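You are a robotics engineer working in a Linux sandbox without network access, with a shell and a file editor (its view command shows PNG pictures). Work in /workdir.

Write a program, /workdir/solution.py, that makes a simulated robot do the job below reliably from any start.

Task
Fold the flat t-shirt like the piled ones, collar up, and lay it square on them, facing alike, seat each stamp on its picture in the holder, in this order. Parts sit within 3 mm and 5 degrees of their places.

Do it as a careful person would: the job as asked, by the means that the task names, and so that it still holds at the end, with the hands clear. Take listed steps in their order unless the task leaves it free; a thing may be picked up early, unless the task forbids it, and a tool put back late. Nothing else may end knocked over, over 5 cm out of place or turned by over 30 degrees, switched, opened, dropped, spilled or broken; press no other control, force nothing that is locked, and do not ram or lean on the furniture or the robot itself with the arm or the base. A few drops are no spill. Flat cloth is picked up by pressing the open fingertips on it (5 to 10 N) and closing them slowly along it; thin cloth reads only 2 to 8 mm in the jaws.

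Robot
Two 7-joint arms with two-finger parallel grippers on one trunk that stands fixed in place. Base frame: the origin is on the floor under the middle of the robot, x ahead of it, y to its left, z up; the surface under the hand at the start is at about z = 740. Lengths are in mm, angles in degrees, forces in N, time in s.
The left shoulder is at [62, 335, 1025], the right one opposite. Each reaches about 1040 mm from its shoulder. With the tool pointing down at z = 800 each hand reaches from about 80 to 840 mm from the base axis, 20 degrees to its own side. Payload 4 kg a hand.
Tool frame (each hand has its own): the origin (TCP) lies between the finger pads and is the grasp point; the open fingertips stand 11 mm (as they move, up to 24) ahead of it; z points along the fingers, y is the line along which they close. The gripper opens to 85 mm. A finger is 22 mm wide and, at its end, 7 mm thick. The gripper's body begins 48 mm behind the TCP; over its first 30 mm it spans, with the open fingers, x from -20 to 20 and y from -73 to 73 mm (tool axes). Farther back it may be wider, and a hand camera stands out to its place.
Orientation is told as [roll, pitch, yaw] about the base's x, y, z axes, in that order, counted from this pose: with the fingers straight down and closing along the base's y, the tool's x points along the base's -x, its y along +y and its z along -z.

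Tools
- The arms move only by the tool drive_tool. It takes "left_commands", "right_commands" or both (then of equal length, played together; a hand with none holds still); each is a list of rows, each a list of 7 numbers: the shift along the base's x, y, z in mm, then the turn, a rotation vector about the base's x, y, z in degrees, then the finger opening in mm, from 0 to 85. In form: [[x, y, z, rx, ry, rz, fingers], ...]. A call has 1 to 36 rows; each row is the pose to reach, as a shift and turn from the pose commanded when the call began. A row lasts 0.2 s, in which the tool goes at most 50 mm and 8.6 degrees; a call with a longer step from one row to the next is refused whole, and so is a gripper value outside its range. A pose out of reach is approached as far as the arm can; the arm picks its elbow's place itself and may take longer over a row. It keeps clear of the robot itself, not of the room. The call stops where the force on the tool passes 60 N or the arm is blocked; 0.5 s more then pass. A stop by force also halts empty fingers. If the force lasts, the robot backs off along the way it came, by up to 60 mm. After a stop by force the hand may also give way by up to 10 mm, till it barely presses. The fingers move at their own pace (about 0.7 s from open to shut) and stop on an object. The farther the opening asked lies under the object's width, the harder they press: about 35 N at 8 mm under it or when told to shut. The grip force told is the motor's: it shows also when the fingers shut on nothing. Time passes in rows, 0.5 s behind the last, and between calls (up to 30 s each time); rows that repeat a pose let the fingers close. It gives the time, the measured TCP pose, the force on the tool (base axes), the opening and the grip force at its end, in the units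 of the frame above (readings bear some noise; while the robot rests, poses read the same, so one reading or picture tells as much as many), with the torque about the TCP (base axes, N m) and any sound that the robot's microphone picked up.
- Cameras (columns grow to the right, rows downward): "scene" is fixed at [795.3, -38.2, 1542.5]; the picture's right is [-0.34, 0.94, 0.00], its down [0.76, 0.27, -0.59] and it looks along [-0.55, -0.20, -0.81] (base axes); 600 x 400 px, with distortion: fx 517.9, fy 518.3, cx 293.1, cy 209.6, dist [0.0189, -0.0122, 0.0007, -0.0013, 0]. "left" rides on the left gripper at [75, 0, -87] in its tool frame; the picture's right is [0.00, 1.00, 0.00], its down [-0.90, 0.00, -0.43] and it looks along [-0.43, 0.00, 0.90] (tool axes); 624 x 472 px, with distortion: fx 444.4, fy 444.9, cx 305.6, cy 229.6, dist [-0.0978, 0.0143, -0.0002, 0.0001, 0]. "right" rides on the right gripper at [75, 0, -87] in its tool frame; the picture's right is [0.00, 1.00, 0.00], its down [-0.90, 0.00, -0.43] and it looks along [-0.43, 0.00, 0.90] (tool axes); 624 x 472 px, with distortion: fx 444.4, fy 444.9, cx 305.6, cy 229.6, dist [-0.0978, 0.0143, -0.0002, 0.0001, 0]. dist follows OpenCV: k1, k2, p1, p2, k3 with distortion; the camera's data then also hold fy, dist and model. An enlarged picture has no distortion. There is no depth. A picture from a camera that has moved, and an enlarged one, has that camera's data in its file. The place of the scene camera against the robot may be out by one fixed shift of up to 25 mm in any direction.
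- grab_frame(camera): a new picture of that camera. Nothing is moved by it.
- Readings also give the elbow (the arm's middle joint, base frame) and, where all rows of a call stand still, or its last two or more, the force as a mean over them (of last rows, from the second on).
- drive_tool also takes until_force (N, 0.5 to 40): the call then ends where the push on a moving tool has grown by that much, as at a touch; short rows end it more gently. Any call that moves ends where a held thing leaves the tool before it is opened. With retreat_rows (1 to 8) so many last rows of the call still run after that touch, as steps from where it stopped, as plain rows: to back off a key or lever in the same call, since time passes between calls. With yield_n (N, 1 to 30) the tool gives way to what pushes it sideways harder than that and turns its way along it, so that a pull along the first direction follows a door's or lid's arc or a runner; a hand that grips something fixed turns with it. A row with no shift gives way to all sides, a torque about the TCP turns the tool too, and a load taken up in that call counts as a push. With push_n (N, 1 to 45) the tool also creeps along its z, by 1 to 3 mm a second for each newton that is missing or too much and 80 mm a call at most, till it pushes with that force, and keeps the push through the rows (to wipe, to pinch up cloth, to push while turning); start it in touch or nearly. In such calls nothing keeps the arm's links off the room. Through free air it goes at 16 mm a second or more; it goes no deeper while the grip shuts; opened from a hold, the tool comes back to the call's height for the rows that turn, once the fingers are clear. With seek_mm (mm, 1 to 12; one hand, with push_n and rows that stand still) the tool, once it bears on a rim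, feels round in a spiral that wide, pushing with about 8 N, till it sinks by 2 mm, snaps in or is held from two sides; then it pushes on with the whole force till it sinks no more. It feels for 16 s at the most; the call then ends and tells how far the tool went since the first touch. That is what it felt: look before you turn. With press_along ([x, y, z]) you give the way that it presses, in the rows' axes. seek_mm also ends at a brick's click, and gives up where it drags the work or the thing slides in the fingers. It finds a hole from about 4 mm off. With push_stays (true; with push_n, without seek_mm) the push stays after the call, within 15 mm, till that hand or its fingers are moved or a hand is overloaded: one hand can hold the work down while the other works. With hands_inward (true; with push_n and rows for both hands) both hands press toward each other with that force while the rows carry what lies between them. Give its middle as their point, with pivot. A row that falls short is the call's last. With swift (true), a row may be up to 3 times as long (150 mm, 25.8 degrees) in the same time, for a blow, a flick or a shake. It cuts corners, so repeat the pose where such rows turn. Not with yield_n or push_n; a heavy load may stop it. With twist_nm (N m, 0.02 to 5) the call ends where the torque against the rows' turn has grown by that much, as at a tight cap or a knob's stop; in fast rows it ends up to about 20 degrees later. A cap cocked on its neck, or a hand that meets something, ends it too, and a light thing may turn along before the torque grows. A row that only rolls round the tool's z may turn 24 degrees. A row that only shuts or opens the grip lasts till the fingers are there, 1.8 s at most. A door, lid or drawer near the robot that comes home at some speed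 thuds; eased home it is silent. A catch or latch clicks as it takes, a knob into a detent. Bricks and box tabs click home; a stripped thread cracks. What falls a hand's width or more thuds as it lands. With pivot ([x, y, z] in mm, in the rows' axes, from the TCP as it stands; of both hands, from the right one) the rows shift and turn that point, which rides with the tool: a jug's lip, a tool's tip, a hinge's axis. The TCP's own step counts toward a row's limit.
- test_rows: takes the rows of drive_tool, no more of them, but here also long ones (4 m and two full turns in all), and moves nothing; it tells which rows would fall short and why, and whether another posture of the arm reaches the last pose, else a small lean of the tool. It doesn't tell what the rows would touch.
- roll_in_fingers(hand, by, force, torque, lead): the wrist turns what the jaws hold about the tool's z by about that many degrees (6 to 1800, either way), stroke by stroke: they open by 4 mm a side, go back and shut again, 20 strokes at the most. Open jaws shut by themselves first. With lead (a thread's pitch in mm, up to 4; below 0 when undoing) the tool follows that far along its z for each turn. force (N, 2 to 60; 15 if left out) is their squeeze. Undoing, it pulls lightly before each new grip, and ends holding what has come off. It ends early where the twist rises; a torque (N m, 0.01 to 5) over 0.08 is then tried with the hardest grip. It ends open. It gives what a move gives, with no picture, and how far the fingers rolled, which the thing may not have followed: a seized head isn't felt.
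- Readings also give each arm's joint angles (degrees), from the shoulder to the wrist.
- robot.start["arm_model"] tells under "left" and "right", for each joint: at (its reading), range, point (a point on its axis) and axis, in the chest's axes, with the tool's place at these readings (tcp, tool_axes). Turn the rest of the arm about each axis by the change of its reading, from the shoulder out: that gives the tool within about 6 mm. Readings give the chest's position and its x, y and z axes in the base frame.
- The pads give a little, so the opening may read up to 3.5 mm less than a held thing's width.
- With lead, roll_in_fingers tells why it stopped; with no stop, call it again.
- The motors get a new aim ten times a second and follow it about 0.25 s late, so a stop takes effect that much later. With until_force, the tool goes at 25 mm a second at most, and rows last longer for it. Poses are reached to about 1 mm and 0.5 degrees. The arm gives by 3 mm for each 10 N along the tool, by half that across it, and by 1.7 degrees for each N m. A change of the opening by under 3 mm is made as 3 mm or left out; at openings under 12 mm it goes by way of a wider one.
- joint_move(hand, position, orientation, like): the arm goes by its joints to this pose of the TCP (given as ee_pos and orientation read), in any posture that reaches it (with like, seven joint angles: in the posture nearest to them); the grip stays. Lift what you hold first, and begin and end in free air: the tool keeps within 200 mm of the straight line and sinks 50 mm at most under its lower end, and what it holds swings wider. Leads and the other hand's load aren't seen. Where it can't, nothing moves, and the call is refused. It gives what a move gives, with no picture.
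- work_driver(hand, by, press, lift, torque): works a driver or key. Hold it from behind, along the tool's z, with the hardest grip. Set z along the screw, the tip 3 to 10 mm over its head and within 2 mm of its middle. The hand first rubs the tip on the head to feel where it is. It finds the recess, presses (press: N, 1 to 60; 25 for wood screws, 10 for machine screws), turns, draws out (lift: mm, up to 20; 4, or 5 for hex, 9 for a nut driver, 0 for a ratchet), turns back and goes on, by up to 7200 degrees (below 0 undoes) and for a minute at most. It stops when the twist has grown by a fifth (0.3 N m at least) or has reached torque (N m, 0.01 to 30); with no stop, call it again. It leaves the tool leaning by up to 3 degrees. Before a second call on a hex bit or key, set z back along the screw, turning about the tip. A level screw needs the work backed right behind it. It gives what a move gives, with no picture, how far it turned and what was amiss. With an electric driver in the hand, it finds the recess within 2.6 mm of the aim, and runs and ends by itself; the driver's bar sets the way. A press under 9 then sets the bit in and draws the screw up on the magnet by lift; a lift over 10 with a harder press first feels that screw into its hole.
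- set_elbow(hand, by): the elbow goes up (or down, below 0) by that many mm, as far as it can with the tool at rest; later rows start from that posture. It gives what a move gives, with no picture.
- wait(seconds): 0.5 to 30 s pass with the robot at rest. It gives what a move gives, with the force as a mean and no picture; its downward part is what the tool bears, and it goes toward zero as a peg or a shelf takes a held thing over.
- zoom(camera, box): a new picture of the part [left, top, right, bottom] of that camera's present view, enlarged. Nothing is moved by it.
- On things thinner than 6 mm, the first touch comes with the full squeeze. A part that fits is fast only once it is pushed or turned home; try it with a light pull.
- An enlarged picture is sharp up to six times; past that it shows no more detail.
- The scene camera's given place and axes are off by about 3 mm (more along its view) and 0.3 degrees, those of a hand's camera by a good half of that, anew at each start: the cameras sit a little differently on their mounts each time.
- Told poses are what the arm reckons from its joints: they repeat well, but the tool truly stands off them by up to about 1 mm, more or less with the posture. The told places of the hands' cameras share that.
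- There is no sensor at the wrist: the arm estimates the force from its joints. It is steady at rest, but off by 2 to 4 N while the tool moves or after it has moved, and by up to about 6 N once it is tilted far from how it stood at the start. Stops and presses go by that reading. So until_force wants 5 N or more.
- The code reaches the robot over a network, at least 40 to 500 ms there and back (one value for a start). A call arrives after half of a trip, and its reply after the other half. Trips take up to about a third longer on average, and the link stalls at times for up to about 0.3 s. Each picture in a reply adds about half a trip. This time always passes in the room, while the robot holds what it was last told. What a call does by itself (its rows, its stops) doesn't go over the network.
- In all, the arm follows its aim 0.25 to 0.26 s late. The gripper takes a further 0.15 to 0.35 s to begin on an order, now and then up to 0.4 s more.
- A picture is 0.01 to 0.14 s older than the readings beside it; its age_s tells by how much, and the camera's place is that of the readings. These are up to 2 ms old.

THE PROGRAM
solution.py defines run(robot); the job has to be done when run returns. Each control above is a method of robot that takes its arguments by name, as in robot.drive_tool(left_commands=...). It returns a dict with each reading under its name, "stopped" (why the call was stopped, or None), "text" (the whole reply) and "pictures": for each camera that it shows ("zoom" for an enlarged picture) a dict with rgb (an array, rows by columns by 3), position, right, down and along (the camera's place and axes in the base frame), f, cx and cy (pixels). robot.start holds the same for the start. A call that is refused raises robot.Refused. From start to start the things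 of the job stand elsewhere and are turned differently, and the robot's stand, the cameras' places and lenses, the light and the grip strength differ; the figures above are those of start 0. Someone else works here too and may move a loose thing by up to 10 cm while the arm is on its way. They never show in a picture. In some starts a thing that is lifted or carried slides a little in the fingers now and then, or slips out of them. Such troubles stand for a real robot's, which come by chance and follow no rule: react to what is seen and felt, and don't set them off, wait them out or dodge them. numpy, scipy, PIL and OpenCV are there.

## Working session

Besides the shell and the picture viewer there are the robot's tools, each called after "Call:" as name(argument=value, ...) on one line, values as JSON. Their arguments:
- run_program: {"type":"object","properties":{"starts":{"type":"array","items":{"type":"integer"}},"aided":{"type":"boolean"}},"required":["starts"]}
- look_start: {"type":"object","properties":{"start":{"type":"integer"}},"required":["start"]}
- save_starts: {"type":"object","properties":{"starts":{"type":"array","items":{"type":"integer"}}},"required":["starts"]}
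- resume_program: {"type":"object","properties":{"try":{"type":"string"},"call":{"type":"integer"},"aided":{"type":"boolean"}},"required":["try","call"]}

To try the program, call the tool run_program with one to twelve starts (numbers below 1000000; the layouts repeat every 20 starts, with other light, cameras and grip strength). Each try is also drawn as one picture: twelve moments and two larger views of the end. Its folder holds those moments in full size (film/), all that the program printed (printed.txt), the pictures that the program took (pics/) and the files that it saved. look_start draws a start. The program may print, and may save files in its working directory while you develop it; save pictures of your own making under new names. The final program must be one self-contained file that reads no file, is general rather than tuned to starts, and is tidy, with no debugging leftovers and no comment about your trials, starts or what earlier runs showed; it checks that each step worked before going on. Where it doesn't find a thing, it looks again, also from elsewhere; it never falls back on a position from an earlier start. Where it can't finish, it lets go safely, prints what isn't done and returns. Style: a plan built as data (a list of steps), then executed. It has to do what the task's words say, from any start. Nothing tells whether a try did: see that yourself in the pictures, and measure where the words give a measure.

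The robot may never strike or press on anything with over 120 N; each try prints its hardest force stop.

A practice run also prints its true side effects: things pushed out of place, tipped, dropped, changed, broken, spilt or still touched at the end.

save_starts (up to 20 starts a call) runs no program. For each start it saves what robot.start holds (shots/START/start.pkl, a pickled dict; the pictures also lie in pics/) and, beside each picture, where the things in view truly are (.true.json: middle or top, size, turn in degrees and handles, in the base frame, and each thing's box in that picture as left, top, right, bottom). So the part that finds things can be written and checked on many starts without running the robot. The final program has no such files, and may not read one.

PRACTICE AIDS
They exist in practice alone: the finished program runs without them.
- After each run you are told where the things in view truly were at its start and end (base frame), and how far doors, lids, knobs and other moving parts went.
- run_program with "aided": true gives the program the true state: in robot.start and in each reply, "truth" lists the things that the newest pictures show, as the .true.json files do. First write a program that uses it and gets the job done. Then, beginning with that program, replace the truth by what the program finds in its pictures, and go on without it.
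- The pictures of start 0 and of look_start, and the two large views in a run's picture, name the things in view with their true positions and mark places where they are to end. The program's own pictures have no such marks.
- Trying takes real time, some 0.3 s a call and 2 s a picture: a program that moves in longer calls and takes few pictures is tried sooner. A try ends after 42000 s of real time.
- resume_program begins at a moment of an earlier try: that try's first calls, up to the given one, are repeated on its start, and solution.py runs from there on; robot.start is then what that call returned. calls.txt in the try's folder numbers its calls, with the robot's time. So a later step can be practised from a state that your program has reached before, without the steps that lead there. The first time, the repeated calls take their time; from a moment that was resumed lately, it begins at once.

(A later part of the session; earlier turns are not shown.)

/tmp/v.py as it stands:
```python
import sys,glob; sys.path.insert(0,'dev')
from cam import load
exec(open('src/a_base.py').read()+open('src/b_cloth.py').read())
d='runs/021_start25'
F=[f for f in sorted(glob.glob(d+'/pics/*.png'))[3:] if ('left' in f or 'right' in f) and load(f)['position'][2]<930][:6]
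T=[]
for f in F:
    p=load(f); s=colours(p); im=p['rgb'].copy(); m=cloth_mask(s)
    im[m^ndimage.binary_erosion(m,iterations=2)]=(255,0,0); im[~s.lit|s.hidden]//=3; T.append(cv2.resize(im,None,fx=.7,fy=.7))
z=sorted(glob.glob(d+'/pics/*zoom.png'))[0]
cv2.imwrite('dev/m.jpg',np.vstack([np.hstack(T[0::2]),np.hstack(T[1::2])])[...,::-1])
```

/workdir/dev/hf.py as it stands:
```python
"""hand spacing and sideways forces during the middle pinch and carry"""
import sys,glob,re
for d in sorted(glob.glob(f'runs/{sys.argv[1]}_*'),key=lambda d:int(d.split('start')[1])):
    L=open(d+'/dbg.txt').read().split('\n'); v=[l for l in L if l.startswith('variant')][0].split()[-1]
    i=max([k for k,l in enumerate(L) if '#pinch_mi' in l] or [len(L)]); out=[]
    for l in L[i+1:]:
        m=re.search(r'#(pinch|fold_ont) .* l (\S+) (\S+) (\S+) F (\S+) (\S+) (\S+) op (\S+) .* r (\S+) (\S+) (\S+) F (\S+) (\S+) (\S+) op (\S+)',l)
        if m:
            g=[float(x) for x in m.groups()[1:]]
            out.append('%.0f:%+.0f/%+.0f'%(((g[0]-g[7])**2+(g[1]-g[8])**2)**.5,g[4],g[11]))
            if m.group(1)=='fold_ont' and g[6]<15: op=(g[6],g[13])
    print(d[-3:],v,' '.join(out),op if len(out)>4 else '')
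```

Call:
run_program(starts=[268,271,277,275,257,267,270,256,12,255,262,203], aided=true)

```text
start 268: the program ran to its end; ended at 140 s after 60 calls; force stops 0; side effects: none; picture: runs/038_start268/film.png
truly, at the start (base frame, mm): stamped yellow t-shirt middle [481.0, 70.0, 742.0], its own corners (two of the hem, then the upper outer ends) [[249.0, 237.0, 742.0], [250.0, -96.0, 742.0], [596.0, -182.0, 743.0], [596.0, 323.0, 743.0]], the middle of its top edge [684.0, 70.0, 742.0], 100% lying open; wooden coffee stamp middle [246.0, -189.0, 749.0], turned -91.0 degrees; wooden cup stamp middle [349.0, -174.0, 749.0], turned -61.0 degrees; wooden steam stamp middle [450.0, -151.0, 749.0], turned -95.0 degrees; folded yellow t-shirt middle [358.0, -347.0, 771.0], turned -94.0 degrees; folded yellow t-shirt middle [368.0, -348.0, 750.0], turned -97.0 degrees; blue stamp holder middle [560.0, -350.0, 747.0], turned -90.0 degrees; brown ink cube middle [670.0, -400.0, 749.0], turned -90.0 degrees
truly, at the end (base frame, mm): stamped yellow t-shirt middle [360.0, -348.0, 796.0], its own corners (two of the hem, then the upper outer ends) [[470.0, -334.0, 790.0], [457.0, -384.0, 797.0], [406.0, -298.0, 797.0], [396.0, -387.0, 792.0]], the middle of its top edge [471.0, -347.0, 793.0], 24% lying open; wooden coffee stamp middle [246.0, -189.0, 749.0], turned -91.0 degrees; wooden cup stamp middle [349.0, -174.0, 749.0], turned -61.0 degrees; wooden steam stamp middle [450.0, -151.0, 749.0], turned -95.0 degrees; folded yellow t-shirt middle [358.0, -347.0, 771.0], turned -94.0 degrees; folded yellow t-shirt middle [368.0, -348.0, 750.0], turned -97.0 degrees; blue stamp holder middle [560.0, -350.0, 747.0], turned -90.0 degrees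; brown ink cube middle [670.0, -400.0, 749.0], turned -90.0 degrees
laid shirt: edges within 14 mm and size within 9 mm of the pile's, collar 11 mm off its middle

start 271: the program ran to its end; ended at 138 s after 62 calls; force stops 0; side effects: none; picture: runs/038_start271/film.png
truly, at the start (base frame, mm): stamped yellow t-shirt middle [481.0, 20.0, 742.0], its own corners (two of the hem, then the upper outer ends) [[249.0, 187.0, 742.0], [250.0, -146.0, 742.0], [596.0, -232.0, 743.0], [596.0, 273.0, 743.0]], the middle of its top edge [684.0, 20.0, 742.0], 100% lying open; wooden coffee stamp middle [288.0, -182.0, 749.0], turned -112.0 degrees; wooden cup stamp middle [368.0, -222.0, 749.0], turned -92.0 degrees; wooden steam stamp middle [451.0, -185.0, 749.0], turned -74.0 degrees; folded yellow t-shirt middle [355.0, -395.0, 771.0], turned -93.0 degrees; folded yellow t-shirt middle [365.0, -395.0, 750.0], turned -96.0 degrees; blue stamp holder middle [560.0, -400.0, 747.0], turned -90.0 degrees; brown ink cube middle [670.0, -450.0, 749.0], turned -90.0 degrees
truly, at the end (base frame, mm): stamped yellow t-shirt middle [349.0, -397.0, 795.0], its own corners (two of the hem, then the upper outer ends) [[459.0, -370.0, 788.0], [449.0, -428.0, 790.0], [411.0, -365.0, 801.0], [391.0, -410.0, 793.0]], the middle of its top edge [456.0, -416.0, 792.0], 26% lying open; wooden coffee stamp middle [288.0, -182.0, 749.0], turned -112.0 degrees; wooden cup stamp middle [368.0, -222.0, 749.0], turned -92.0 degrees; wooden steam stamp middle [451.0, -185.0, 749.0], turned -74.0 degrees; folded yellow t-shirt middle [355.0, -395.0, 771.0], turned -93.0 degrees; folded yellow t-shirt middle [365.0, -395.0, 750.0], turned -96.0 degrees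; blue stamp holder middle [560.0, -400.0, 747.0], turned -90.0 degrees; brown ink cube middle [670.0, -450.0, 749.0], turned -90.0 degrees
laid shirt: edges within 14 mm and size within 13 mm of the pile's, collar 7 mm off its middle

start 277: the program ran to its end; ended at 143 s after 58 calls; force stops 0; side effects: none; picture: runs/038_start277/film.png
truly, at the start (base frame, mm): stamped yellow t-shirt middle [539.0, 114.0, 742.0], its own corners (two of the hem, then the upper outer ends) [[306.0, 279.0, 742.0], [309.0, -54.0, 742.0], [656.0, -137.0, 743.0], [652.0, 367.0, 743.0]], the middle of its top edge [742.0, 115.0, 742.0], 100% lying open; wooden coffee stamp middle [343.0, -136.0, 749.0], turned -94.0 degrees; wooden cup stamp middle [422.0, -149.0, 749.0], turned -99.0 degrees; wooden steam stamp middle [521.0, -195.0, 749.0], turned -83.0 degrees; folded yellow t-shirt middle [465.0, -352.0, 771.0], turned -91.0 degrees; folded yellow t-shirt middle [475.0, -350.0, 750.0], turned -94.0 degrees; blue stamp holder middle [660.0, -350.0, 747.0], turned -90.0 degrees; brown ink cube middle [770.0, -400.0, 749.0], turned -90.0 degrees
truly, at the end (base frame, mm): stamped yellow t-shirt middle [464.0, -353.0, 796.0], its own corners (two of the hem, then the upper outer ends) [[568.0, -341.0, 791.0], [572.0, -395.0, 792.0], [493.0, -306.0, 797.0], [497.0, -413.0, 793.0]], the middle of its top edge [576.0, -355.0, 785.0], 25% lying open; wooden coffee stamp middle [343.0, -136.0, 749.0], turned -94.0 degrees; wooden cup stamp middle [422.0, -149.0, 749.0], turned -99.0 degrees; wooden steam stamp middle [521.0, -195.0, 749.0], turned -83.0 degrees; folded yellow t-shirt middle [465.0, -352.0, 771.0], turned -91.0 degrees; folded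 yellow t-shirt middle [475.0, -350.0, 750.0], turned -94.0 degrees; blue stamp holder middle [660.0, -350.0, 747.0], turned -90.0 degrees; brown ink cube middle [770.0, -400.0, 749.0], turned -90.0 degrees
laid shirt: edges within 12 mm and size within 7 mm of the pile's, collar 4 mm off its middle

start 275: the program ran to its end; ended at 139 s after 62 calls; force stops 0; side effects: none; picture: runs/038_start275/film.png
truly, at the start (base frame, mm): stamped yellow t-shirt middle [465.0, 82.0, 742.0], its own corners (two of the hem, then the upper outer ends) [[219.0, 226.0, 742.0], [250.0, -105.0, 742.0], [601.0, -159.0, 743.0], [556.0, 343.0, 743.0]], the middle of its top edge [667.0, 100.0, 742.0], 100% lying open; wooden coffee stamp middle [256.0, -214.0, 749.0], turned -87.0 degrees; wooden cup stamp middle [361.0, -210.0, 749.0], turned -103.0 degrees; wooden steam stamp middle [461.0, -181.0, 749.0], turned -89.0 degrees; folded yellow t-shirt middle [365.0, -405.0, 771.0], turned -89.0 degrees; folded yellow t-shirt middle [375.0, -400.0, 750.0], turned -91.0 degrees; blue stamp holder middle [560.0, -400.0, 747.0], turned -90.0 degrees; brown ink cube middle [670.0, -450.0, 749.0], turned -90.0 degrees
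truly, at the end (base frame, mm): stamped yellow t-shirt middle [364.0, -406.0, 795.0], its own corners (two of the hem, then the upper outer ends) [[468.0, -357.0, 787.0], [463.0, -431.0, 789.0], [394.0, -359.0, 796.0], [415.0, -416.0, 788.0]], the middle of its top edge [476.0, -413.0, 784.0], 25% lying open; wooden coffee stamp middle [256.0, -214.0, 749.0], turned -87.0 degrees; wooden cup stamp middle [361.0, -210.0, 749.0], turned -103.0 degrees; wooden steam stamp middle [461.0, -181.0, 749.0], turned -89.0 degrees; folded yellow t-shirt middle [365.0, -405.0, 771.0], turned -89.0 degrees; folded yellow t-shirt middle [375.0, -400.0, 750.0], turned -91.0 degrees; blue stamp holder middle [560.0, -400.0, 747.0], turned -90.0 degrees; brown ink cube middle [670.0, -450.0, 749.0], turned -90.0 degrees
laid shirt: edges within 12 mm and size within 12 mm of the pile's, collar 7 mm off its middle

start 257: the program ran to its end; ended at 154 s after 58 calls; force stops 0; side effects: none; picture: runs/038_start257/film.png
truly, at the start (base frame, mm): stamped yellow t-shirt middle [539.0, 114.0, 742.0], its own corners (two of the hem, then the upper outer ends) [[306.0, 279.0, 742.0], [309.0, -54.0, 742.0], [656.0, -137.0, 743.0], [652.0, 367.0, 743.0]], the middle of its top edge [742.0, 115.0, 742.0], 100% lying open; wooden coffee stamp middle [343.0, -136.0, 749.0], turned -94.0 degrees; wooden cup stamp middle [422.0, -149.0, 749.0], turned -99.0 degrees; wooden steam stamp middle [521.0, -195.0, 749.0], turned -83.0 degrees; folded yellow t-shirt middle [465.0, -352.0, 771.0], turned -91.0 degrees; folded yellow t-shirt middle [475.0, -350.0, 750.0], turned -94.0 degrees; blue stamp holder middle [660.0, -350.0, 747.0], turned -90.0 degrees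; brown ink cube middle [770.0, -400.0, 749.0], turned -90.0 degrees
truly, at the end (base frame, mm): stamped yellow t-shirt middle [464.0, -358.0, 796.0], its own corners (two of the hem, then the upper outer ends) [[566.0, -330.0, 787.0], [556.0, -379.0, 792.0], [527.0, -307.0, 802.0], [503.0, -362.0, 790.0]], the middle of its top edge [569.0, -375.0, 784.0], 26% lying open; wooden coffee stamp middle [343.0, -136.0, 749.0], turned -94.0 degrees; wooden cup stamp middle [422.0, -149.0, 749.0], turned -99.0 degrees; wooden steam stamp middle [521.0, -195.0, 749.0], turned -83.0 degrees; folded yellow t-shirt middle [465.0, -352.0, 771.0], turned -91.0 degrees; folded yellow t-shirt middle [475.0, -350.0, 750.0], turned -94.0 degrees; blue stamp holder middle [660.0, -350.0, 747.0], turned -90.0 degrees; brown ink cube middle [770.0, -400.0, 749.0], turned -90.0 degrees
laid shirt: edges within 20 mm and size within 17 mm of the pile's, collar 6 mm off its middle

start 267: the program ran to its end; ended at 135 s after 58 calls; force stops 0; side effects: none; picture: runs/038_start267/film.png
truly, at the start (base frame, mm): stamped yellow t-shirt middle [516.0, 130.0, 742.0], its own corners (two of the hem, then the upper outer ends) [[276.0, 283.0, 742.0], [294.0, -49.0, 742.0], [644.0, -116.0, 743.0], [617.0, 388.0, 743.0]], the middle of its top edge [719.0, 141.0, 742.0], 100% lying open; wooden coffee stamp middle [324.0, -187.0, 749.0], turned -81.0 degrees; wooden cup stamp middle [393.0, -164.0, 749.0], turned -81.0 degrees; wooden steam stamp middle [477.0, -127.0, 749.0], turned -92.0 degrees; folded yellow t-shirt middle [390.0, -349.0, 771.0], turned -88.0 degrees; folded yellow t-shirt middle [400.0, -344.0, 750.0], turned -91.0 degrees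; blue stamp holder middle [610.0, -350.0, 747.0], turned -90.0 degrees; brown ink cube middle [720.0, -400.0, 749.0], turned -90.0 degrees
truly, at the end (base frame, mm): stamped yellow t-shirt middle [383.0, -355.0, 796.0], its own corners (two of the hem, then the upper outer ends) [[480.0, -320.0, 792.0], [480.0, -381.0, 789.0], [408.0, -317.0, 794.0], [425.0, -398.0, 791.0]], the middle of its top edge [499.0, -362.0, 783.0], 25% lying open; wooden coffee stamp middle [324.0, -187.0, 749.0], turned -81.0 degrees; wooden cup stamp middle [393.0, -164.0, 749.0], turned -81.0 degrees; wooden steam stamp middle [477.0, -127.0, 749.0], turned -92.0 degrees; folded yellow t-shirt middle [390.0, -349.0, 771.0], turned -88.0 degrees; folded yellow t-shirt middle [400.0, -344.0, 750.0], turned -91.0 degrees; blue stamp holder middle [610.0, -350.0, 747.0], turned -90.0 degrees; brown ink cube middle [720.0, -400.0, 749.0], turned -90.0 degrees
laid shirt: edges within 10 mm and size within 12 mm of the pile's, collar 9 mm off its middle

start 270: the program ran to its end; ended at 145 s after 60 calls; force stops 0; side effects: none; picture: runs/038_start270/film.png
truly, at the start (base frame, mm): stamped yellow t-shirt middle [581.0, 70.0, 742.0], its own corners (two of the hem, then the upper outer ends) [[350.0, 237.0, 742.0], [350.0, -96.0, 742.0], [696.0, -182.0, 743.0], [696.0, 322.0, 743.0]], the middle of its top edge [784.0, 70.0, 742.0], 100% lying open; wooden coffee stamp middle [348.0, -139.0, 749.0], turned -85.0 degrees; wooden cup stamp middle [425.0, -146.0, 749.0], turned -100.0 degrees; wooden steam stamp middle [543.0, -186.0, 749.0], turned -110.0 degrees; folded yellow t-shirt middle [447.0, -357.0, 771.0], turned -91.0 degrees; folded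 yellow t-shirt middle [457.0, -356.0, 750.0], turned -94.0 degrees; blue stamp holder middle [660.0, -350.0, 747.0], turned -90.0 degrees; brown ink cube middle [770.0, -400.0, 749.0], turned -90.0 degrees
truly, at the end (base frame, mm): stamped yellow t-shirt middle [445.0, -353.0, 795.0], its own corners (two of the hem, then the upper outer ends) [[556.0, -310.0, 786.0], [542.0, -362.0, 796.0], [482.0, -302.0, 794.0], [480.0, -384.0, 790.0]], the middle of its top edge [558.0, -361.0, 791.0], 24% lying open; wooden coffee stamp middle [348.0, -139.0, 749.0], turned -85.0 degrees; wooden cup stamp middle [425.0, -146.0, 749.0], turned -100.0 degrees; wooden steam stamp middle [543.0, -186.0, 749.0], turned -110.0 degrees; folded yellow t-shirt middle [447.0, -357.0, 771.0], turned -91.0 degrees; folded yellow t-shirt middle [457.0, -356.0, 750.0], turned -94.0 degrees; blue stamp holder middle [660.0, -350.0, 747.0], turned -90.0 degrees; brown ink cube middle [770.0, -400.0, 749.0], turned -90.0 degrees
laid shirt: edges within 9 mm and size within 7 mm of the pile's, collar 7 mm off its middle

start 256: the program ran to its end; ended at 167 s after 60 calls; force stops 0; side effects: none; picture: runs/038_start256/film.png
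truly, at the start (base frame, mm): stamped yellow t-shirt middle [518.0, 141.0, 742.0], its own corners (two of the hem, then the upper outer ends) [[290.0, 311.0, 742.0], [284.0, -21.0, 742.0], [628.0, -113.0, 743.0], [637.0, 391.0, 743.0]], the middle of its top edge [721.0, 137.0, 742.0], 100% lying open; wooden coffee stamp middle [311.0, -168.0, 749.0], turned -76.0 degrees; wooden cup stamp middle [397.0, -143.0, 749.0], turned -69.0 degrees; wooden steam stamp middle [515.0, -126.0, 749.0], turned -93.0 degrees; folded yellow t-shirt middle [396.0, -346.0, 771.0], turned -88.0 degrees; folded yellow t-shirt middle [406.0, -342.0, 750.0], turned -91.0 degrees; blue stamp holder middle [610.0, -350.0, 747.0], turned -90.0 degrees; brown ink cube middle [720.0, -400.0, 749.0], turned -90.0 degrees
truly, at the end (base frame, mm): stamped yellow t-shirt middle [397.0, -347.0, 795.0], its own corners (two of the hem, then the upper outer ends) [[501.0, -279.0, 781.0], [497.0, -377.0, 790.0], [428.0, -288.0, 796.0], [433.0, -373.0, 793.0]], the middle of its top edge [509.0, -349.0, 784.0], 25% lying open; wooden coffee stamp middle [311.0, -168.0, 749.0], turned -76.0 degrees; wooden cup stamp middle [397.0, -143.0, 749.0], turned -69.0 degrees; wooden steam stamp middle [515.0, -126.0, 749.0], turned -93.0 degrees; folded yellow t-shirt middle [396.0, -346.0, 771.0], turned -88.0 degrees; folded yellow t-shirt middle [406.0, -342.0, 750.0], turned -91.0 degrees; blue stamp holder middle [610.0, -350.0, 747.0], turned -90.0 degrees; brown ink cube middle [720.0, -400.0, 749.0], turned -90.0 degrees
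laid shirt: edges within 11 mm and size within 7 mm of the pile's, collar 8 mm off its middle

start 12: the program ran to its end; ended at 136 s after 60 calls; force stops 0; side effects: none; picture: runs/038_start12/film.png
truly, at the start (base frame, mm): stamped yellow t-shirt middle [512.0, 135.0, 742.0], its own corners (two of the hem, then the upper outer ends) [[293.0, 317.0, 742.0], [270.0, -15.0, 742.0], [609.0, -125.0, 743.0], [644.0, 378.0, 743.0]], the middle of its top edge [714.0, 121.0, 742.0], 100% lying open; wooden coffee stamp middle [267.0, -190.0, 749.0], turned -83.0 degrees; wooden cup stamp middle [365.0, -167.0, 749.0], turned -82.0 degrees; wooden steam stamp middle [444.0, -188.0, 749.0], turned -104.0 degrees; folded yellow t-shirt middle [363.0, -362.0, 771.0], turned -90.0 degrees; blue stamp holder middle [560.0, -350.0, 747.0], turned -90.0 degrees; folded yellow t-shirt middle [373.0, -359.0, 750.0], turned -93.0 degrees; brown ink cube middle [670.0, -400.0, 749.0], turned -90.0 degrees
truly, at the end (base frame, mm): stamped yellow t-shirt middle [361.0, -366.0, 796.0], its own corners (two of the hem, then the upper outer ends) [[468.0, -341.0, 787.0], [459.0, -380.0, 796.0], [418.0, -314.0, 796.0], [396.0, -406.0, 791.0]], the middle of its top edge [472.0, -373.0, 790.0], 25% lying open; wooden coffee stamp middle [267.0, -190.0, 749.0], turned -83.0 degrees; wooden cup stamp middle [365.0, -167.0, 749.0], turned -82.0 degrees; wooden steam stamp middle [444.0, -188.0, 749.0], turned -104.0 degrees; folded yellow t-shirt middle [363.0, -362.0, 771.0], turned -90.0 degrees; folded yellow t-shirt middle [373.0, -359.0, 750.0], turned -93.0 degrees; blue stamp holder middle [560.0, -350.0, 747.0], turned -90.0 degrees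; brown ink cube middle [670.0, -400.0, 749.0], turned -90.0 degrees
laid shirt: edges within 10 mm and size within 7 mm of the pile's, collar 2 mm off its middle

start 255: the program ran to its end; ended at 147 s after 62 calls; force stops 0; side effects: none; picture: runs/038_start255/film.png
truly, at the start (base frame, mm): stamped yellow t-shirt middle [465.0, 82.0, 742.0], its own corners (two of the hem, then the upper outer ends) [[219.0, 226.0, 742.0], [250.0, -105.0, 742.0], [601.0, -159.0, 743.0], [556.0, 343.0, 743.0]], the middle of its top edge [667.0, 100.0, 742.0], 100% lying open; wooden coffee stamp middle [256.0, -214.0, 749.0], turned -87.0 degrees; wooden cup stamp middle [361.0, -210.0, 749.0], turned -103.0 degrees; wooden steam stamp middle [461.0, -181.0, 749.0], turned -89.0 degrees; blue stamp holder middle [560.0, -400.0, 747.0], turned -90.0 degrees; folded yellow t-shirt middle [365.0, -405.0, 771.0], turned -89.0 degrees; folded yellow t-shirt middle [375.0, -400.0, 750.0], turned -91.0 degrees; brown ink cube middle [670.0, -450.0, 749.0], turned -90.0 degrees
truly, at the end (base frame, mm): stamped yellow t-shirt middle [360.0, -406.0, 796.0], its own corners (two of the hem, then the upper outer ends) [[457.0, -357.0, 785.0], [464.0, -423.0, 791.0], [393.0, -358.0, 795.0], [404.0, -448.0, 791.0]], the middle of its top edge [471.0, -401.0, 785.0], 25% lying open; wooden coffee stamp middle [256.0, -214.0, 749.0], turned -87.0 degrees; wooden cup stamp middle [361.0, -210.0, 749.0], turned -103.0 degrees; wooden steam stamp middle [461.0, -181.0, 749.0], turned -89.0 degrees; folded yellow t-shirt middle [365.0, -405.0, 771.0], turned -89.0 degrees; folded yellow t-shirt middle [375.0, -400.0, 750.0], turned -91.0 degrees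; blue stamp holder middle [560.0, -400.0, 747.0], turned -90.0 degrees
laid shirt: edges within 10 mm and size within 15 mm of the pile's, collar 1 mm off its middle

start 262: the program ran to its end; ended at 132 s after 58 calls; force stops 0; side effects: none; picture: runs/038_start262/film.png
truly, at the start (base frame, mm): stamped yellow t-shirt middle [481.0, 70.0, 742.0], its own corners (two of the hem, then the upper outer ends) [[249.0, 237.0, 742.0], [250.0, -96.0, 742.0], [596.0, -182.0, 743.0], [596.0, 323.0, 743.0]], the middle of its top edge [684.0, 70.0, 742.0], 100% lying open; wooden coffee stamp middle [276.0, -163.0, 749.0], turned -91.0 degrees; wooden cup stamp middle [361.0, -182.0, 749.0], turned -90.0 degrees; wooden steam stamp middle [466.0, -166.0, 749.0], turned -100.0 degrees; blue stamp holder middle [560.0, -350.0, 747.0], turned -90.0 degrees; folded yellow t-shirt middle [359.0, -340.0, 771.0], turned -97.0 degrees; folded yellow t-shirt middle [369.0, -344.0, 750.0], turned -100.0 degrees; brown ink cube middle [670.0, -400.0, 749.0], turned -90.0 degrees
truly, at the end (base frame, mm): stamped yellow t-shirt middle [359.0, -344.0, 797.0], its own corners (two of the hem, then the upper outer ends) [[463.0, -343.0, 785.0], [455.0, -393.0, 787.0], [422.0, -302.0, 805.0], [386.0, -390.0, 791.0]], the middle of its top edge [468.0, -355.0, 784.0], 25% lying open; wooden coffee stamp middle [276.0, -163.0, 749.0], turned -91.0 degrees; wooden cup stamp middle [361.0, -182.0, 749.0], turned -90.0 degrees; wooden steam stamp middle [466.0, -166.0, 749.0], turned -100.0 degrees; folded yellow t-shirt middle [359.0, -340.0, 771.0], turned -97.0 degrees; folded yellow t-shirt middle [369.0, -344.0, 750.0], turned -100.0 degrees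; blue stamp holder middle [560.0, -350.0, 747.0], turned -90.0 degrees; brown ink cube middle [670.0, -400.0, 749.0], turned -90.0 degrees
laid shirt: edges within 11 mm and size within 12 mm of the pile's, collar 6 mm off its middle

start 203: the program ran to its end; ended at 135 s after 60 calls; force stops 0; side effects: none; picture: runs/038_start203/film.png
truly, at the start (base frame, mm): stamped yellow t-shirt middle [618.0, 115.0, 742.0], its own corners (two of the hem, then the upper outer ends) [[382.0, 276.0, 742.0], [391.0, -57.0, 742.0], [739.0, -134.0, 742.0], [726.0, 370.0, 743.0]], the middle of its top edge [821.0, 120.0, 742.0], 100% lying open; wooden coffee stamp middle [372.0, -184.0, 749.0], turned -123.0 degrees; wooden cup stamp middle [460.0, -173.0, 749.0], turned -107.0 degrees; wooden steam stamp middle [550.0, -175.0, 749.0], turned -62.0 degrees; folded yellow t-shirt middle [465.0, -355.0, 771.0], turned -89.0 degrees; folded yellow t-shirt middle [475.0, -351.0, 750.0], turned -91.0 degrees; blue stamp holder middle [660.0, -350.0, 747.0], turned -90.0 degrees; brown ink cube middle [770.0, -400.0, 749.0], turned -90.0 degrees
truly, at the end (base frame, mm): stamped yellow t-shirt middle [450.0, -355.0, 797.0], its own corners (two of the hem, then the upper outer ends) [[550.0, -314.0, 785.0], [574.0, -386.0, 788.0], [474.0, -312.0, 805.0], [471.0, -413.0, 792.0]], the middle of its top edge [559.0, -357.0, 788.0], 24% lying open; wooden coffee stamp middle [372.0, -184.0, 749.0], turned -123.0 degrees; wooden cup stamp middle [460.0, -173.0, 749.0], turned -107.0 degrees; wooden steam stamp middle [550.0, -175.0, 749.0], turned -62.0 degrees; folded yellow t-shirt middle [463.0, -355.0, 771.0], turned -89.0 degrees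; folded yellow t-shirt middle [473.0, -351.0, 750.0], turned -91.0 degrees; blue stamp holder middle [660.0, -350.0, 747.0], turned -90.0 degrees
laid shirt: edges within 10 mm and size within 8 mm of the pile's, collar 5 mm off its middle
```

```bash
cd /workdir && python3 dev/ev3.py 038 && python3 dev/hf.py 038; cat dev/v.py; cat build.sh
```

```text
12   U L1 86 | L  76 R  84 W 159 | flare  18  11 | max 192 min 160 len 233 | v  89 -102 u -2  5 | col  -2 ang -3.2
203  U L1 89 | L  78 R  86 W 163 | flare  10   7 | max 175 min 163 len 234 | v  88  -87 u -11 -2 | col  -5 ang  0.7
255  U L1 90 | L  79 R  87 W 166 | flare  11  13 | max 188 min 172 len 242 | v  96  -91 u -6 10 | col  -1 ang  1.6
256  U L1 84 | L  77 R  76 W 153 | flare  27  10 | max 191 min 162 len 231 | v  94  -96 u  6 11 | col  -8 ang -0.5
257  U L1 82 | L  82 R  85 W 166 | flare  27   7 | max 200 min 169 len 231 | v  88 -112 u  0  7 | col  -6 ang -4.4
262  U L1 82 | L  77 R  83 W 160 | flare   6  21 | max 191 min 167 len 237 | v  88 -103 u -2 11 | col   6 ang -2.0
267  U L1 89 | L  92 R  69 W 162 | flare   8  14 | max 180 min 165 len 237 | v  87  -93 u -3 10 | col  -9 ang -0.4
268  U L1 90 | L  78 R  82 W 160 | flare   5  18 | max 181 min 163 len 237 | v  89  -91 u  3 14 | col  11 ang -1.4
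270  U L1 83 | L  73 R  81 W 153 | flare  28   5 | max 187 min 159 len 232 | v 101  -86 u  2  9 | col  -7 ang  1.1
271  U L1 89 | L  85 R  83 W 169 | flare  17   4 | max 197 min 171 len 231 | v  91 -106 u -6  0 | col  -7 ang -2.5
275  U L1 94 | L  87 R  79 W 166 | flare  15  14 | max 190 min 173 len 238 | v  92  -98 u -2 12 | col  -7 ang -0.8
277  U L1 84 | L  73 R  91 W 164 | flare  11  11 | max 183 min 165 len 232 | v  88  -95 u  4 12 | col   4 ang -2.2
038 mean [ 86.7  79.8  82.1 161.8  15.2  11.2 187.8 165.8 234.6  91.1 -96.8  -1.4   8.2  -2.6  -1.2]
038 sd   [3.7 5.7 5.3 4.8 7.9 4.9 6.8 4.3 3.4 4.  7.5 4.5 4.6 6.1 1.7]
t12 U 72:+0/-2 71:+2/-1 67:-0/-1 69:+1/+0 67:+0/-1 67:+1/-0 66:+1/-2 66:+2/-2 67:+0/-2 67:+0/-2 (7.6, 7.6)
203 U 72:+1/-1 71:-0/-0 65:-0/-1 68:-1/+0 65:-1/-1 66:-4/-0 64:-0/-1 64:+0/-1 65:-1/-0 65:-1/+0 (7.2, 9.4)
255 U 71:-2/-1 73:-2/-1 65:-2/-1 68:-2/+2 66:-2/-1 66:-3/-1 65:-2/-0 65:-2/-0 65:-1/-2 67:-2/-3 (7.1, 8.0)
256 U 72:+1/-0 72:+1/-0 67:-0/-1 70:+0/+2 67:+1/-0 66:+0/-1 67:+0/-2 66:+1/-1 68:+0/+0 66:+1/-3 (6.9, 7.6)
257 U 71:+1/+0 73:+1/-0 67:+0/-2 69:+0/-0 66:+2/-0 68:+0/-0 67:+1/-1 67:+1/-1 66:+0/-1 67:+1/+0 (6.8, 7.2)
262 U 73:+2/+0 72:+2/+1 65:+2/+0 68:+1/+1 66:+2/+0 66:+0/+1 66:+2/-0 66:+2/-0 66:+1/-0 64:+1/-1 (7.6, 7.2)
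267 U 72:-1/+1 72:+1/-1 67:-1/+2 69:-1/-0 68:-2/-0 66:-1/+2 66:+0/+1 66:-0/+1 66:-0/+1 68:-2/+0 (7.0, 7.4)
268 U 72:+1/+1 71:-1/+0 67:-0/+1 69:-0/-1 68:+2/+1 66:-0/+0 66:+1/+2 66:+1/+2 68:-0/+0 67:+1/+0 (7.2, 7.2)
270 U 73:-0/-1 72:-1/+0 66:+1/+0 68:-0/+1 66:+0/-2 65:+1/+1 65:-1/-0 66:-1/+0 66:+0/+0 66:-0/+0 (8.1, 7.5)
271 U 74:-0/-0 72:-1/+1 65:-1/+0 69:-2/+0 64:-1/+0 66:-1/+0 65:-1/+2 64:-1/+1 66:+0/+1 66:-2/+1 (7.5, 7.2)
275 U 74:+0/+1 72:+0/+2 65:+0/-1 68:-0/+0 66:-1/-1 64:+0/-1 66:-0/+1 66:-0/+1 66:+1/-0 66:+0/-1 (6.8, 7.1)
277 U 72:-3/+3 71:-2/+4 66:-2/+4 69:-1/+1 66:-2/+0 65:-1/+1 66:+0/+2 66:+0/+1 67:-1/+1 67:-2/-0 (7.2, 7.2)

KINDS=dict(U=dict(SPREAD={1:(-4,-1),-1:(7,10)},GATHER=0.,PINCH_ACROSS=dict(left=38.,right=-34.),PINCH_LEAN=dict(left=29.,right=1.),CARRY_LEAN=dict(left=32.,right=3.)))
VARIANTS={}; DEFAULT='U'
#!/bin/sh
# no args = clean final build (LOG lines stripped); args = dev tails
cd /workdir
if [ $# -eq 0 ]; then cat src/*.py | grep -v '^ *LOG(' > solution.py; else cat src/*.py > solution.py; fi
for f in "$@"; do cat dev/$f >> solution.py; done; python3 -m py_compile solution.py
```

```bash
cd /workdir && cat src/b_cloth.py
```

```text
# ---------------------------------------------------------------- seeing cloth

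PILE_TOP = 40.0      # height of the pile over the table
PILE_RIM = 32.0      # height at which its outline shows
LAID_RIM = 54.0      # the same for a shirt laid on it


class Outline:
    """A shirt from above, flat or folded, in a frame at the middle of its near edge that points to the collar."""

    def __init__(self, blob):
        self.middle = blob.middle
        rough = Frame(blob.middle, edge_angle(blob.rim))
        self.trace(blob.rim, Frame(rough.spot(rough.local(blob.rim)[:, 0].min(), 0.0), rough.angle))
        body = np.arange(0.12 * self.length, min(0.8 * self.length, 225))
        centres = (self.edge(1, body) + self.edge(-1, body)) / 2
        slope, offset = np.polyfit(body, centres, 1)
        near = np.median(self.near(offset + np.arange(-60, 60)))
        self.trace(blob.rim, Frame(self.frame.spot(near, offset + slope * near),
                                   self.frame.angle + math.degrees(math.atan(slope))))
        self.collar = self.find_collar()

    def trace(self, rim, frame):
        self.frame, self.rim = frame, frame.local(rim)
        self.length = self.rim[:, 0].max()

    def extreme(self, axis, sign, places):
        """The rim's outermost coordinate along an axis, at places on the other axis."""
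        near = np.abs(self.rim[:, 1 - axis] - np.asarray(places, float)[..., None]) < 1.6
        values = np.where(near, sign * self.rim[:, axis], -np.inf).max(-1)
        return sign * np.where(np.isfinite(values), values, 0.0)

    def edge(self, side, along):
        return self.extreme(1, side, along)

    def near(self, across):
        return self.extreme(0, -1, across)

    def far(self, across):
        return self.extreme(0, 1, across)

    def width(self, first, last):
        along = np.arange(first, last)
        return float(np.median(self.edge(1, along) - self.edge(-1, along)))

    def find_collar(self):
        """How far across the collar's middle lies: it is a notch between two peaks in the far edge."""
        across = np.arange(-160, 161)
        far = ndimage.gaussian_filter1d(self.far(across), 1.5)
        middles = np.arange(70, len(across) - 70)
        peaks = np.max([far[middles - half] + far[middles + half] for half in range(46, 62)], 0) / 2
        return float(across[middles[peaks.argmax()]])


def cloth_mask(seen):
    return ndimage.binary_opening((seen.yellow > 0.16) & (seen.warm > 0.3) & ~seen.hidden, iterations=2)


def cloth_blobs(picture, height):
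    seen = colours(picture)
    return blobs(picture, cloth_mask(seen), seen.hidden, height, 6000)


def overlook(hand, spot):
    """A hand's pose for a view of the table round a spot, clear of the trunk, the wall and the other hand."""
    if hand == "left":
        eye = np.clip(spot, [400, 0], [680, 320])
        return camera_on(eye, eye, 570)
    eye = np.clip(np.add(spot, [100, 0]), [470, -320], [720, 0])
    return camera_on(np.clip(np.subtract(spot, [15, 0]), eye - [150, 110], eye + [0, 110]), eye, 430)


def find_cloth(arms, hand, spots, height, fits):
    """Looks at the spots in turn till a cloth fits; a cut one gets another look, its near end between the fingers."""
    for spot in spots:
        for leeway in (0, 25, 50):
            arms.move({hand: overlook(hand, spot)})
            found = sorted(cloth_blobs(arms.picture(hand), height), key=lambda blob: np.linalg.norm(blob.middle - spot))
            for blob in found:
                if blob.cut <= leeway and fits(blob):
                    return Outline(blob)
            cut = [blob for blob in found if blob.cut and np.linalg.norm(blob.middle - spot) < 250]
            if not cut:
                break
            ahead, aside = cut[0].rim.T
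            near_end = aside[ahead <= np.percentile(ahead, 30)]
            spot = np.array([cut[0].middle[0] - 25, (near_end.min() + near_end.max()) / 2])
    return None


def look_at_shirt(job):
    spots = [(520, 100), (620, 120), (440, 220)]
    if job.shirt:
        spots.insert(0, job.shirt.frame.spot(0.45 * job.shirt.length, 0.0))
    job.arms.go({"right": overlook("right", job.pile.middle)})
    shirt = find_cloth(job.arms, "left", spots, 5.0, lambda blob: blob.area > 45000 and np.ptp(blob.rim[:, 0]) > 300)
    if shirt is None:
        raise Trouble("the shirt is not to be seen lying open")
    job.shirt_stayed = job.shirt is not None and np.linalg.norm(shirt.middle - job.shirt.middle) < 4
    job.shirt = shirt
    LOG("shirt:", job.shirt)


def look_at_pile(job, height=PILE_RIM):
    spots = [(400, -310), (560, -310), (400, -150)]
    if job.pile:
        spots.insert(0, job.pile.middle)
    pile = find_cloth(job.arms, "right", spots, height,
                      lambda blob: blob.area > 25000 and np.ptp(blob.rim, axis=0).max() < 340)
    if pile is None:
        raise Trouble("the pile is not to be seen")
    job.pile = pile
    LOG("pile:", pile)


def lies_as_seen(arms, hand, shirt):
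    """Whether, near the fingers, a hand's camera shows no table inside the shirt's outline and no cloth outside."""
    picture = arms.picture(hand)
    seen = colours(picture)
    pixels = np.argwhere((seen.lit & ~seen.hidden)[::12, ::12]) * 12
    spots = back_project(picture, pixels[:, ::-1], 8.0)
    near = np.linalg.norm(spots - arms.tips(hand)[:2], axis=1) < 130
    rim, pixels = shirt.rim[::4].astype(np.float32), tuple(pixels[near].T)
    depth = np.array([cv2.pointPolygonTest(rim, tuple(spot), True) for spot in shirt.frame.local(spots[near])])
    wrong = (cloth_mask(seen)[pixels] & (depth < -12)) | ((seen.warm[pixels] < 0.22) & (depth > 12))
    LOG("as seen", hand, "%.3f" % wrong.mean())
    return wrong.sum() <= 0.04 * wrong.size


def survey(job):
    """Turns both cameras to the table, well clear of the wall, and finds the pile and the shirt."""
    job.arms.take_posture()
    look_at_pile(job)
    look_at_shirt(job)
    job.body_width = job.shirt.width(30, 200)


# ---------------------------------------------------------------- folding

# The way of each side's fold line, as steps inward and heights. The second side stays low to spare the first fold.
TUCK_UP = {1: [(15, 70), (55, 130), (115, 172), (175, 180)], -1: [(25, 65), (70, 115), (120, 145), (155, 165)]}
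TUCK_DOWN = {1: [(150, 150), (60, 62), (30, 35)], -1: [(138, 138), (60, 62), (30, 35)]}
SPREAD = {1: (-6, -3), -1: (5, 8)}              # how far inside the pile's half width a side is pinched: hem, shoulder
PINCH_ACROSS = {"left": 56.0, "right": -32.0}   # the two pinches on the strip's middle line
SIDE_YAW = {"left": 270.0, "right": 90.0}       # there the hands stand back to back, with their cameras outward
PINCH_LEAN = {"left": 21.0, "right": 4.0}       # and lean apart, so that they keep clear of each other
CARRY_LEAN = {"left": 35.0, "right": 2.0}       # rolled inward, they hold the hanging sides shut
GATHER = 5.0                                    # each hand draws in by this much while the strip hangs


def pinch(job, spots, axes, opening, least):
    """Presses the open fingertips on the shirt at the spots and closes them along it, on at least so much cloth."""
    arms = job.arms

    def over(height):
        return {hand: tips_at([*spots[hand], TABLE + height], axes[hand], opening) for hand in HANDS}
    arms.go(over(90), over(35))
    if not job.shirt_stayed and not all(lies_as_seen(arms, hand, job.shirt) for hand in HANDS):
        raise Trouble("the shirt has moved")
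    arms.go(over(5), pace=10)
    arms.set_fingers(HANDS, [opening, *np.linspace(opening, 0, round(opening / 13) + 1)], push_n=7)
    if min(arms.opening(hand) for hand in HANDS) < least:
        raise Trouble("the pinch holds too little cloth")


def fold_line(job, side, hem_width):
    """The ends of a side's fold line in the shirt's frame; `hem_width` is the width with that side still open."""
    shirt, half = job.shirt, job.pile.width(40, 170) / 2 - 3
    flap = job.body_width / 2 - half + SPREAD[side][0]
    hem = np.median(shirt.edge(-side, np.arange(15, 60))) + side * (hem_width - flap)
    shoulder = shirt.collar + side * (half - SPREAD[side][1])
    top = max(shirt.far(shoulder + side * 15), shirt.far(shoulder - side * 15) - 15)
    return np.array([[np.clip(shirt.near(hem), -6, 6) + 18, hem], [top - 22, shoulder]])


def is_tucked(shirt, side, ends):
    """Whether a side's edge runs straight and near to its fold line."""
    along = np.arange(*ends[:, 0])
    beyond = side * (shirt.edge(side, along) - np.interp(along, *ends.T))
    LOG("tucked %.0f %.0f" % (beyond.max(), beyond.max() - np.median(beyond)))
    return beyond.max() < min(45, np.median(beyond) + 22)


def swing_under(job, side, ends):
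    """Lifts the shirt by a fold line till the side hangs, and lays it down again with the side beneath."""
    arms = job.arms
    spots = dict(zip(("right", "left"), job.shirt.frame.spot(*ends.T)))
    line = Frame(spots["right"], bearing(spots["left"] - spots["right"]))
    axes = {"right": tool_axes(180 + line.angle), "left": tool_axes(180 + line.angle, 22 * line.along)}
    pinch(job, spots, axes, 42, 1.5)
    held = {hand: line.local(arms.tips(hand))[0] for hand in HANDS}
    held["left"] += 2

    def at(inward, height, opening=0.0):
        return {hand: tips_at(line.point(held[hand], -side * inward, height), axes[hand], opening) for hand in HANDS}
    arms.move(*(at(*way) for way in TUCK_UP[side]), pace=28)
    arms.go(*(at(*way) for way in TUCK_DOWN[side]), pace=25)
    arms.go(at(-2, 10), pace=15)
    arms.set_fingers(HANDS, [20])
    arms.go(at(-6, 40, 20), pace=15)
    arms.go(at(-6, 200, 20))


def tuck_side(job, side):
    """Folds a side of the shirt under, and looks anew each time till it is seen to lie folded."""
    hem_width = job.shirt.width(15, 60)
    for _ in range(4):
        try:
            swing_under(job, side, fold_line(job, side, hem_width))
        except Trouble as trouble:
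            print("trying again:", trouble)
            job.arms.let_go()
        look_at_shirt(job)
        if is_tucked(job.shirt, side, fold_line(job, side, hem_width)):
            return
    raise Trouble("the side does not stay folded")


def side_by_side(frame, hand, pitch=0.0, roll=0.0):
    """Axes of a hand on a line across the frame; `roll` goes from 0 at the pinch to 1 for the carry."""
    lean = PINCH_LEAN[hand] + roll * (CARRY_LEAN[hand] - PINCH_LEAN[hand])
    return leaning(pitch * frame.along) @ tool_axes(SIDE_YAW[hand] + frame.angle, -lean * frame.across)


def pinch_middle(job):
    """Pinches the folded strip through all its layers on its middle line, and gives that line's frame."""
    arms = job.arms
    for least in (5.5, 5.5, 3.0, 3.0):
        look_at_pile(job)
        strip, fold = job.shirt, job.shirt.length / 2 - 5
        near_fold = np.arange(fold - 20, fold + 20)
        centre = np.median(strip.edge(1, near_fold) + strip.edge(-1, near_fold)) / 2
        line = Frame(strip.frame.spot(fold, centre), strip.frame.angle)
        axes = {hand: side_by_side(line, hand) for hand in HANDS}
        arms.go({"left": Pose(line.point(0, 170, 300), axes["left"], 60),
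                 "right": Pose(line.point(-60, -200, 300), axes["right"], 60)})
        try:
            pinch(job, {hand: line.spot(0.0, PINCH_ACROSS[hand]) for hand in HANDS}, axes, 80, least)
            return line
        except Trouble as trouble:
            print("trying again:", trouble)
        arms.let_go()
        arms.park()
        look_at_shirt(job)
    raise Trouble("the folded strip cannot be picked up")


def fold_onto_pile(job):
    """Lifts the strip by its middle line, so that it hangs in half, and lays it on the pile, collar end first.

    The hands stay close together while it hangs, or the sleeves' weight would swing the sides open.
    """
    arms = job.arms
    source = pinch_middle(job)
    target = Frame(job.pile.frame.spot(job.pile.length / 2 - 105, 0.0), job.pile.frame.angle)
    held = {hand: source.local(arms.tips(hand))[1] for hand in HANDS}

    def at(frame, along, height, pitch, gather, roll=1.0, opening=0.0):
        return {hand: tips_at(frame.point(along, held[hand] - np.sign(held[hand]) * gather * GATHER, height),
                              side_by_side(frame, hand, pitch, roll), opening) for hand in HANDS}
    arms.go(at(source, 0, 130, 10, 0.7, roll=0.8), at(source, 0, 270, 20, 1), pace=25)
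    arms.go(at(target, 260, 270, 28, 1), pace=35)
    arms.go(at(target, 260, PILE_TOP + 202, 28, 1), at(target, 197, PILE_TOP + 148, 18, 1),
            at(target, 118, PILE_TOP + 82, 2, 0.5), pace=20)
    arms.go(at(target, 36, PILE_TOP + 22, -16, 0), pace=18)
    if min(arms.opening(hand) for hand in HANDS) < 1.5:
        raise Trouble("the shirt has slipped from the fingers")
    arms.set_fingers(HANDS, [26])
    arms.go(at(target, 29, PILE_TOP + 60, -16, 0, opening=26), pace=15)
    arms.go(at(target, 80, PILE_TOP + 190, -8, 0, opening=26))
    arms.park()


def check_pile(job):
    """Compares the laid shirt's outline and collar with the pile as it was."""
    before = job.pile
    look_at_pile(job, LAID_RIM)
    top = job.pile
    rim = before.frame.local(top.frame.spot(*top.rim.T))
    edges = np.abs([rim.min(0) - before.rim.min(0), rim.max(0) - before.rim.max(0)]).max()
    size = np.abs(np.ptp(rim, axis=0) - np.ptp(before.rim, axis=0)).max()
    print("laid shirt: edges within %.0f mm and size within %.0f mm of the pile's, collar %.0f mm off its middle"
          % (edges, size, abs(top.collar)))
    if edges > 60:
        raise Trouble("the shirt does not lie folded on the pile")
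    if max(edges, size, abs(top.collar)) > 25:
        print("not done: the shirt is not quite square on the pile")
```

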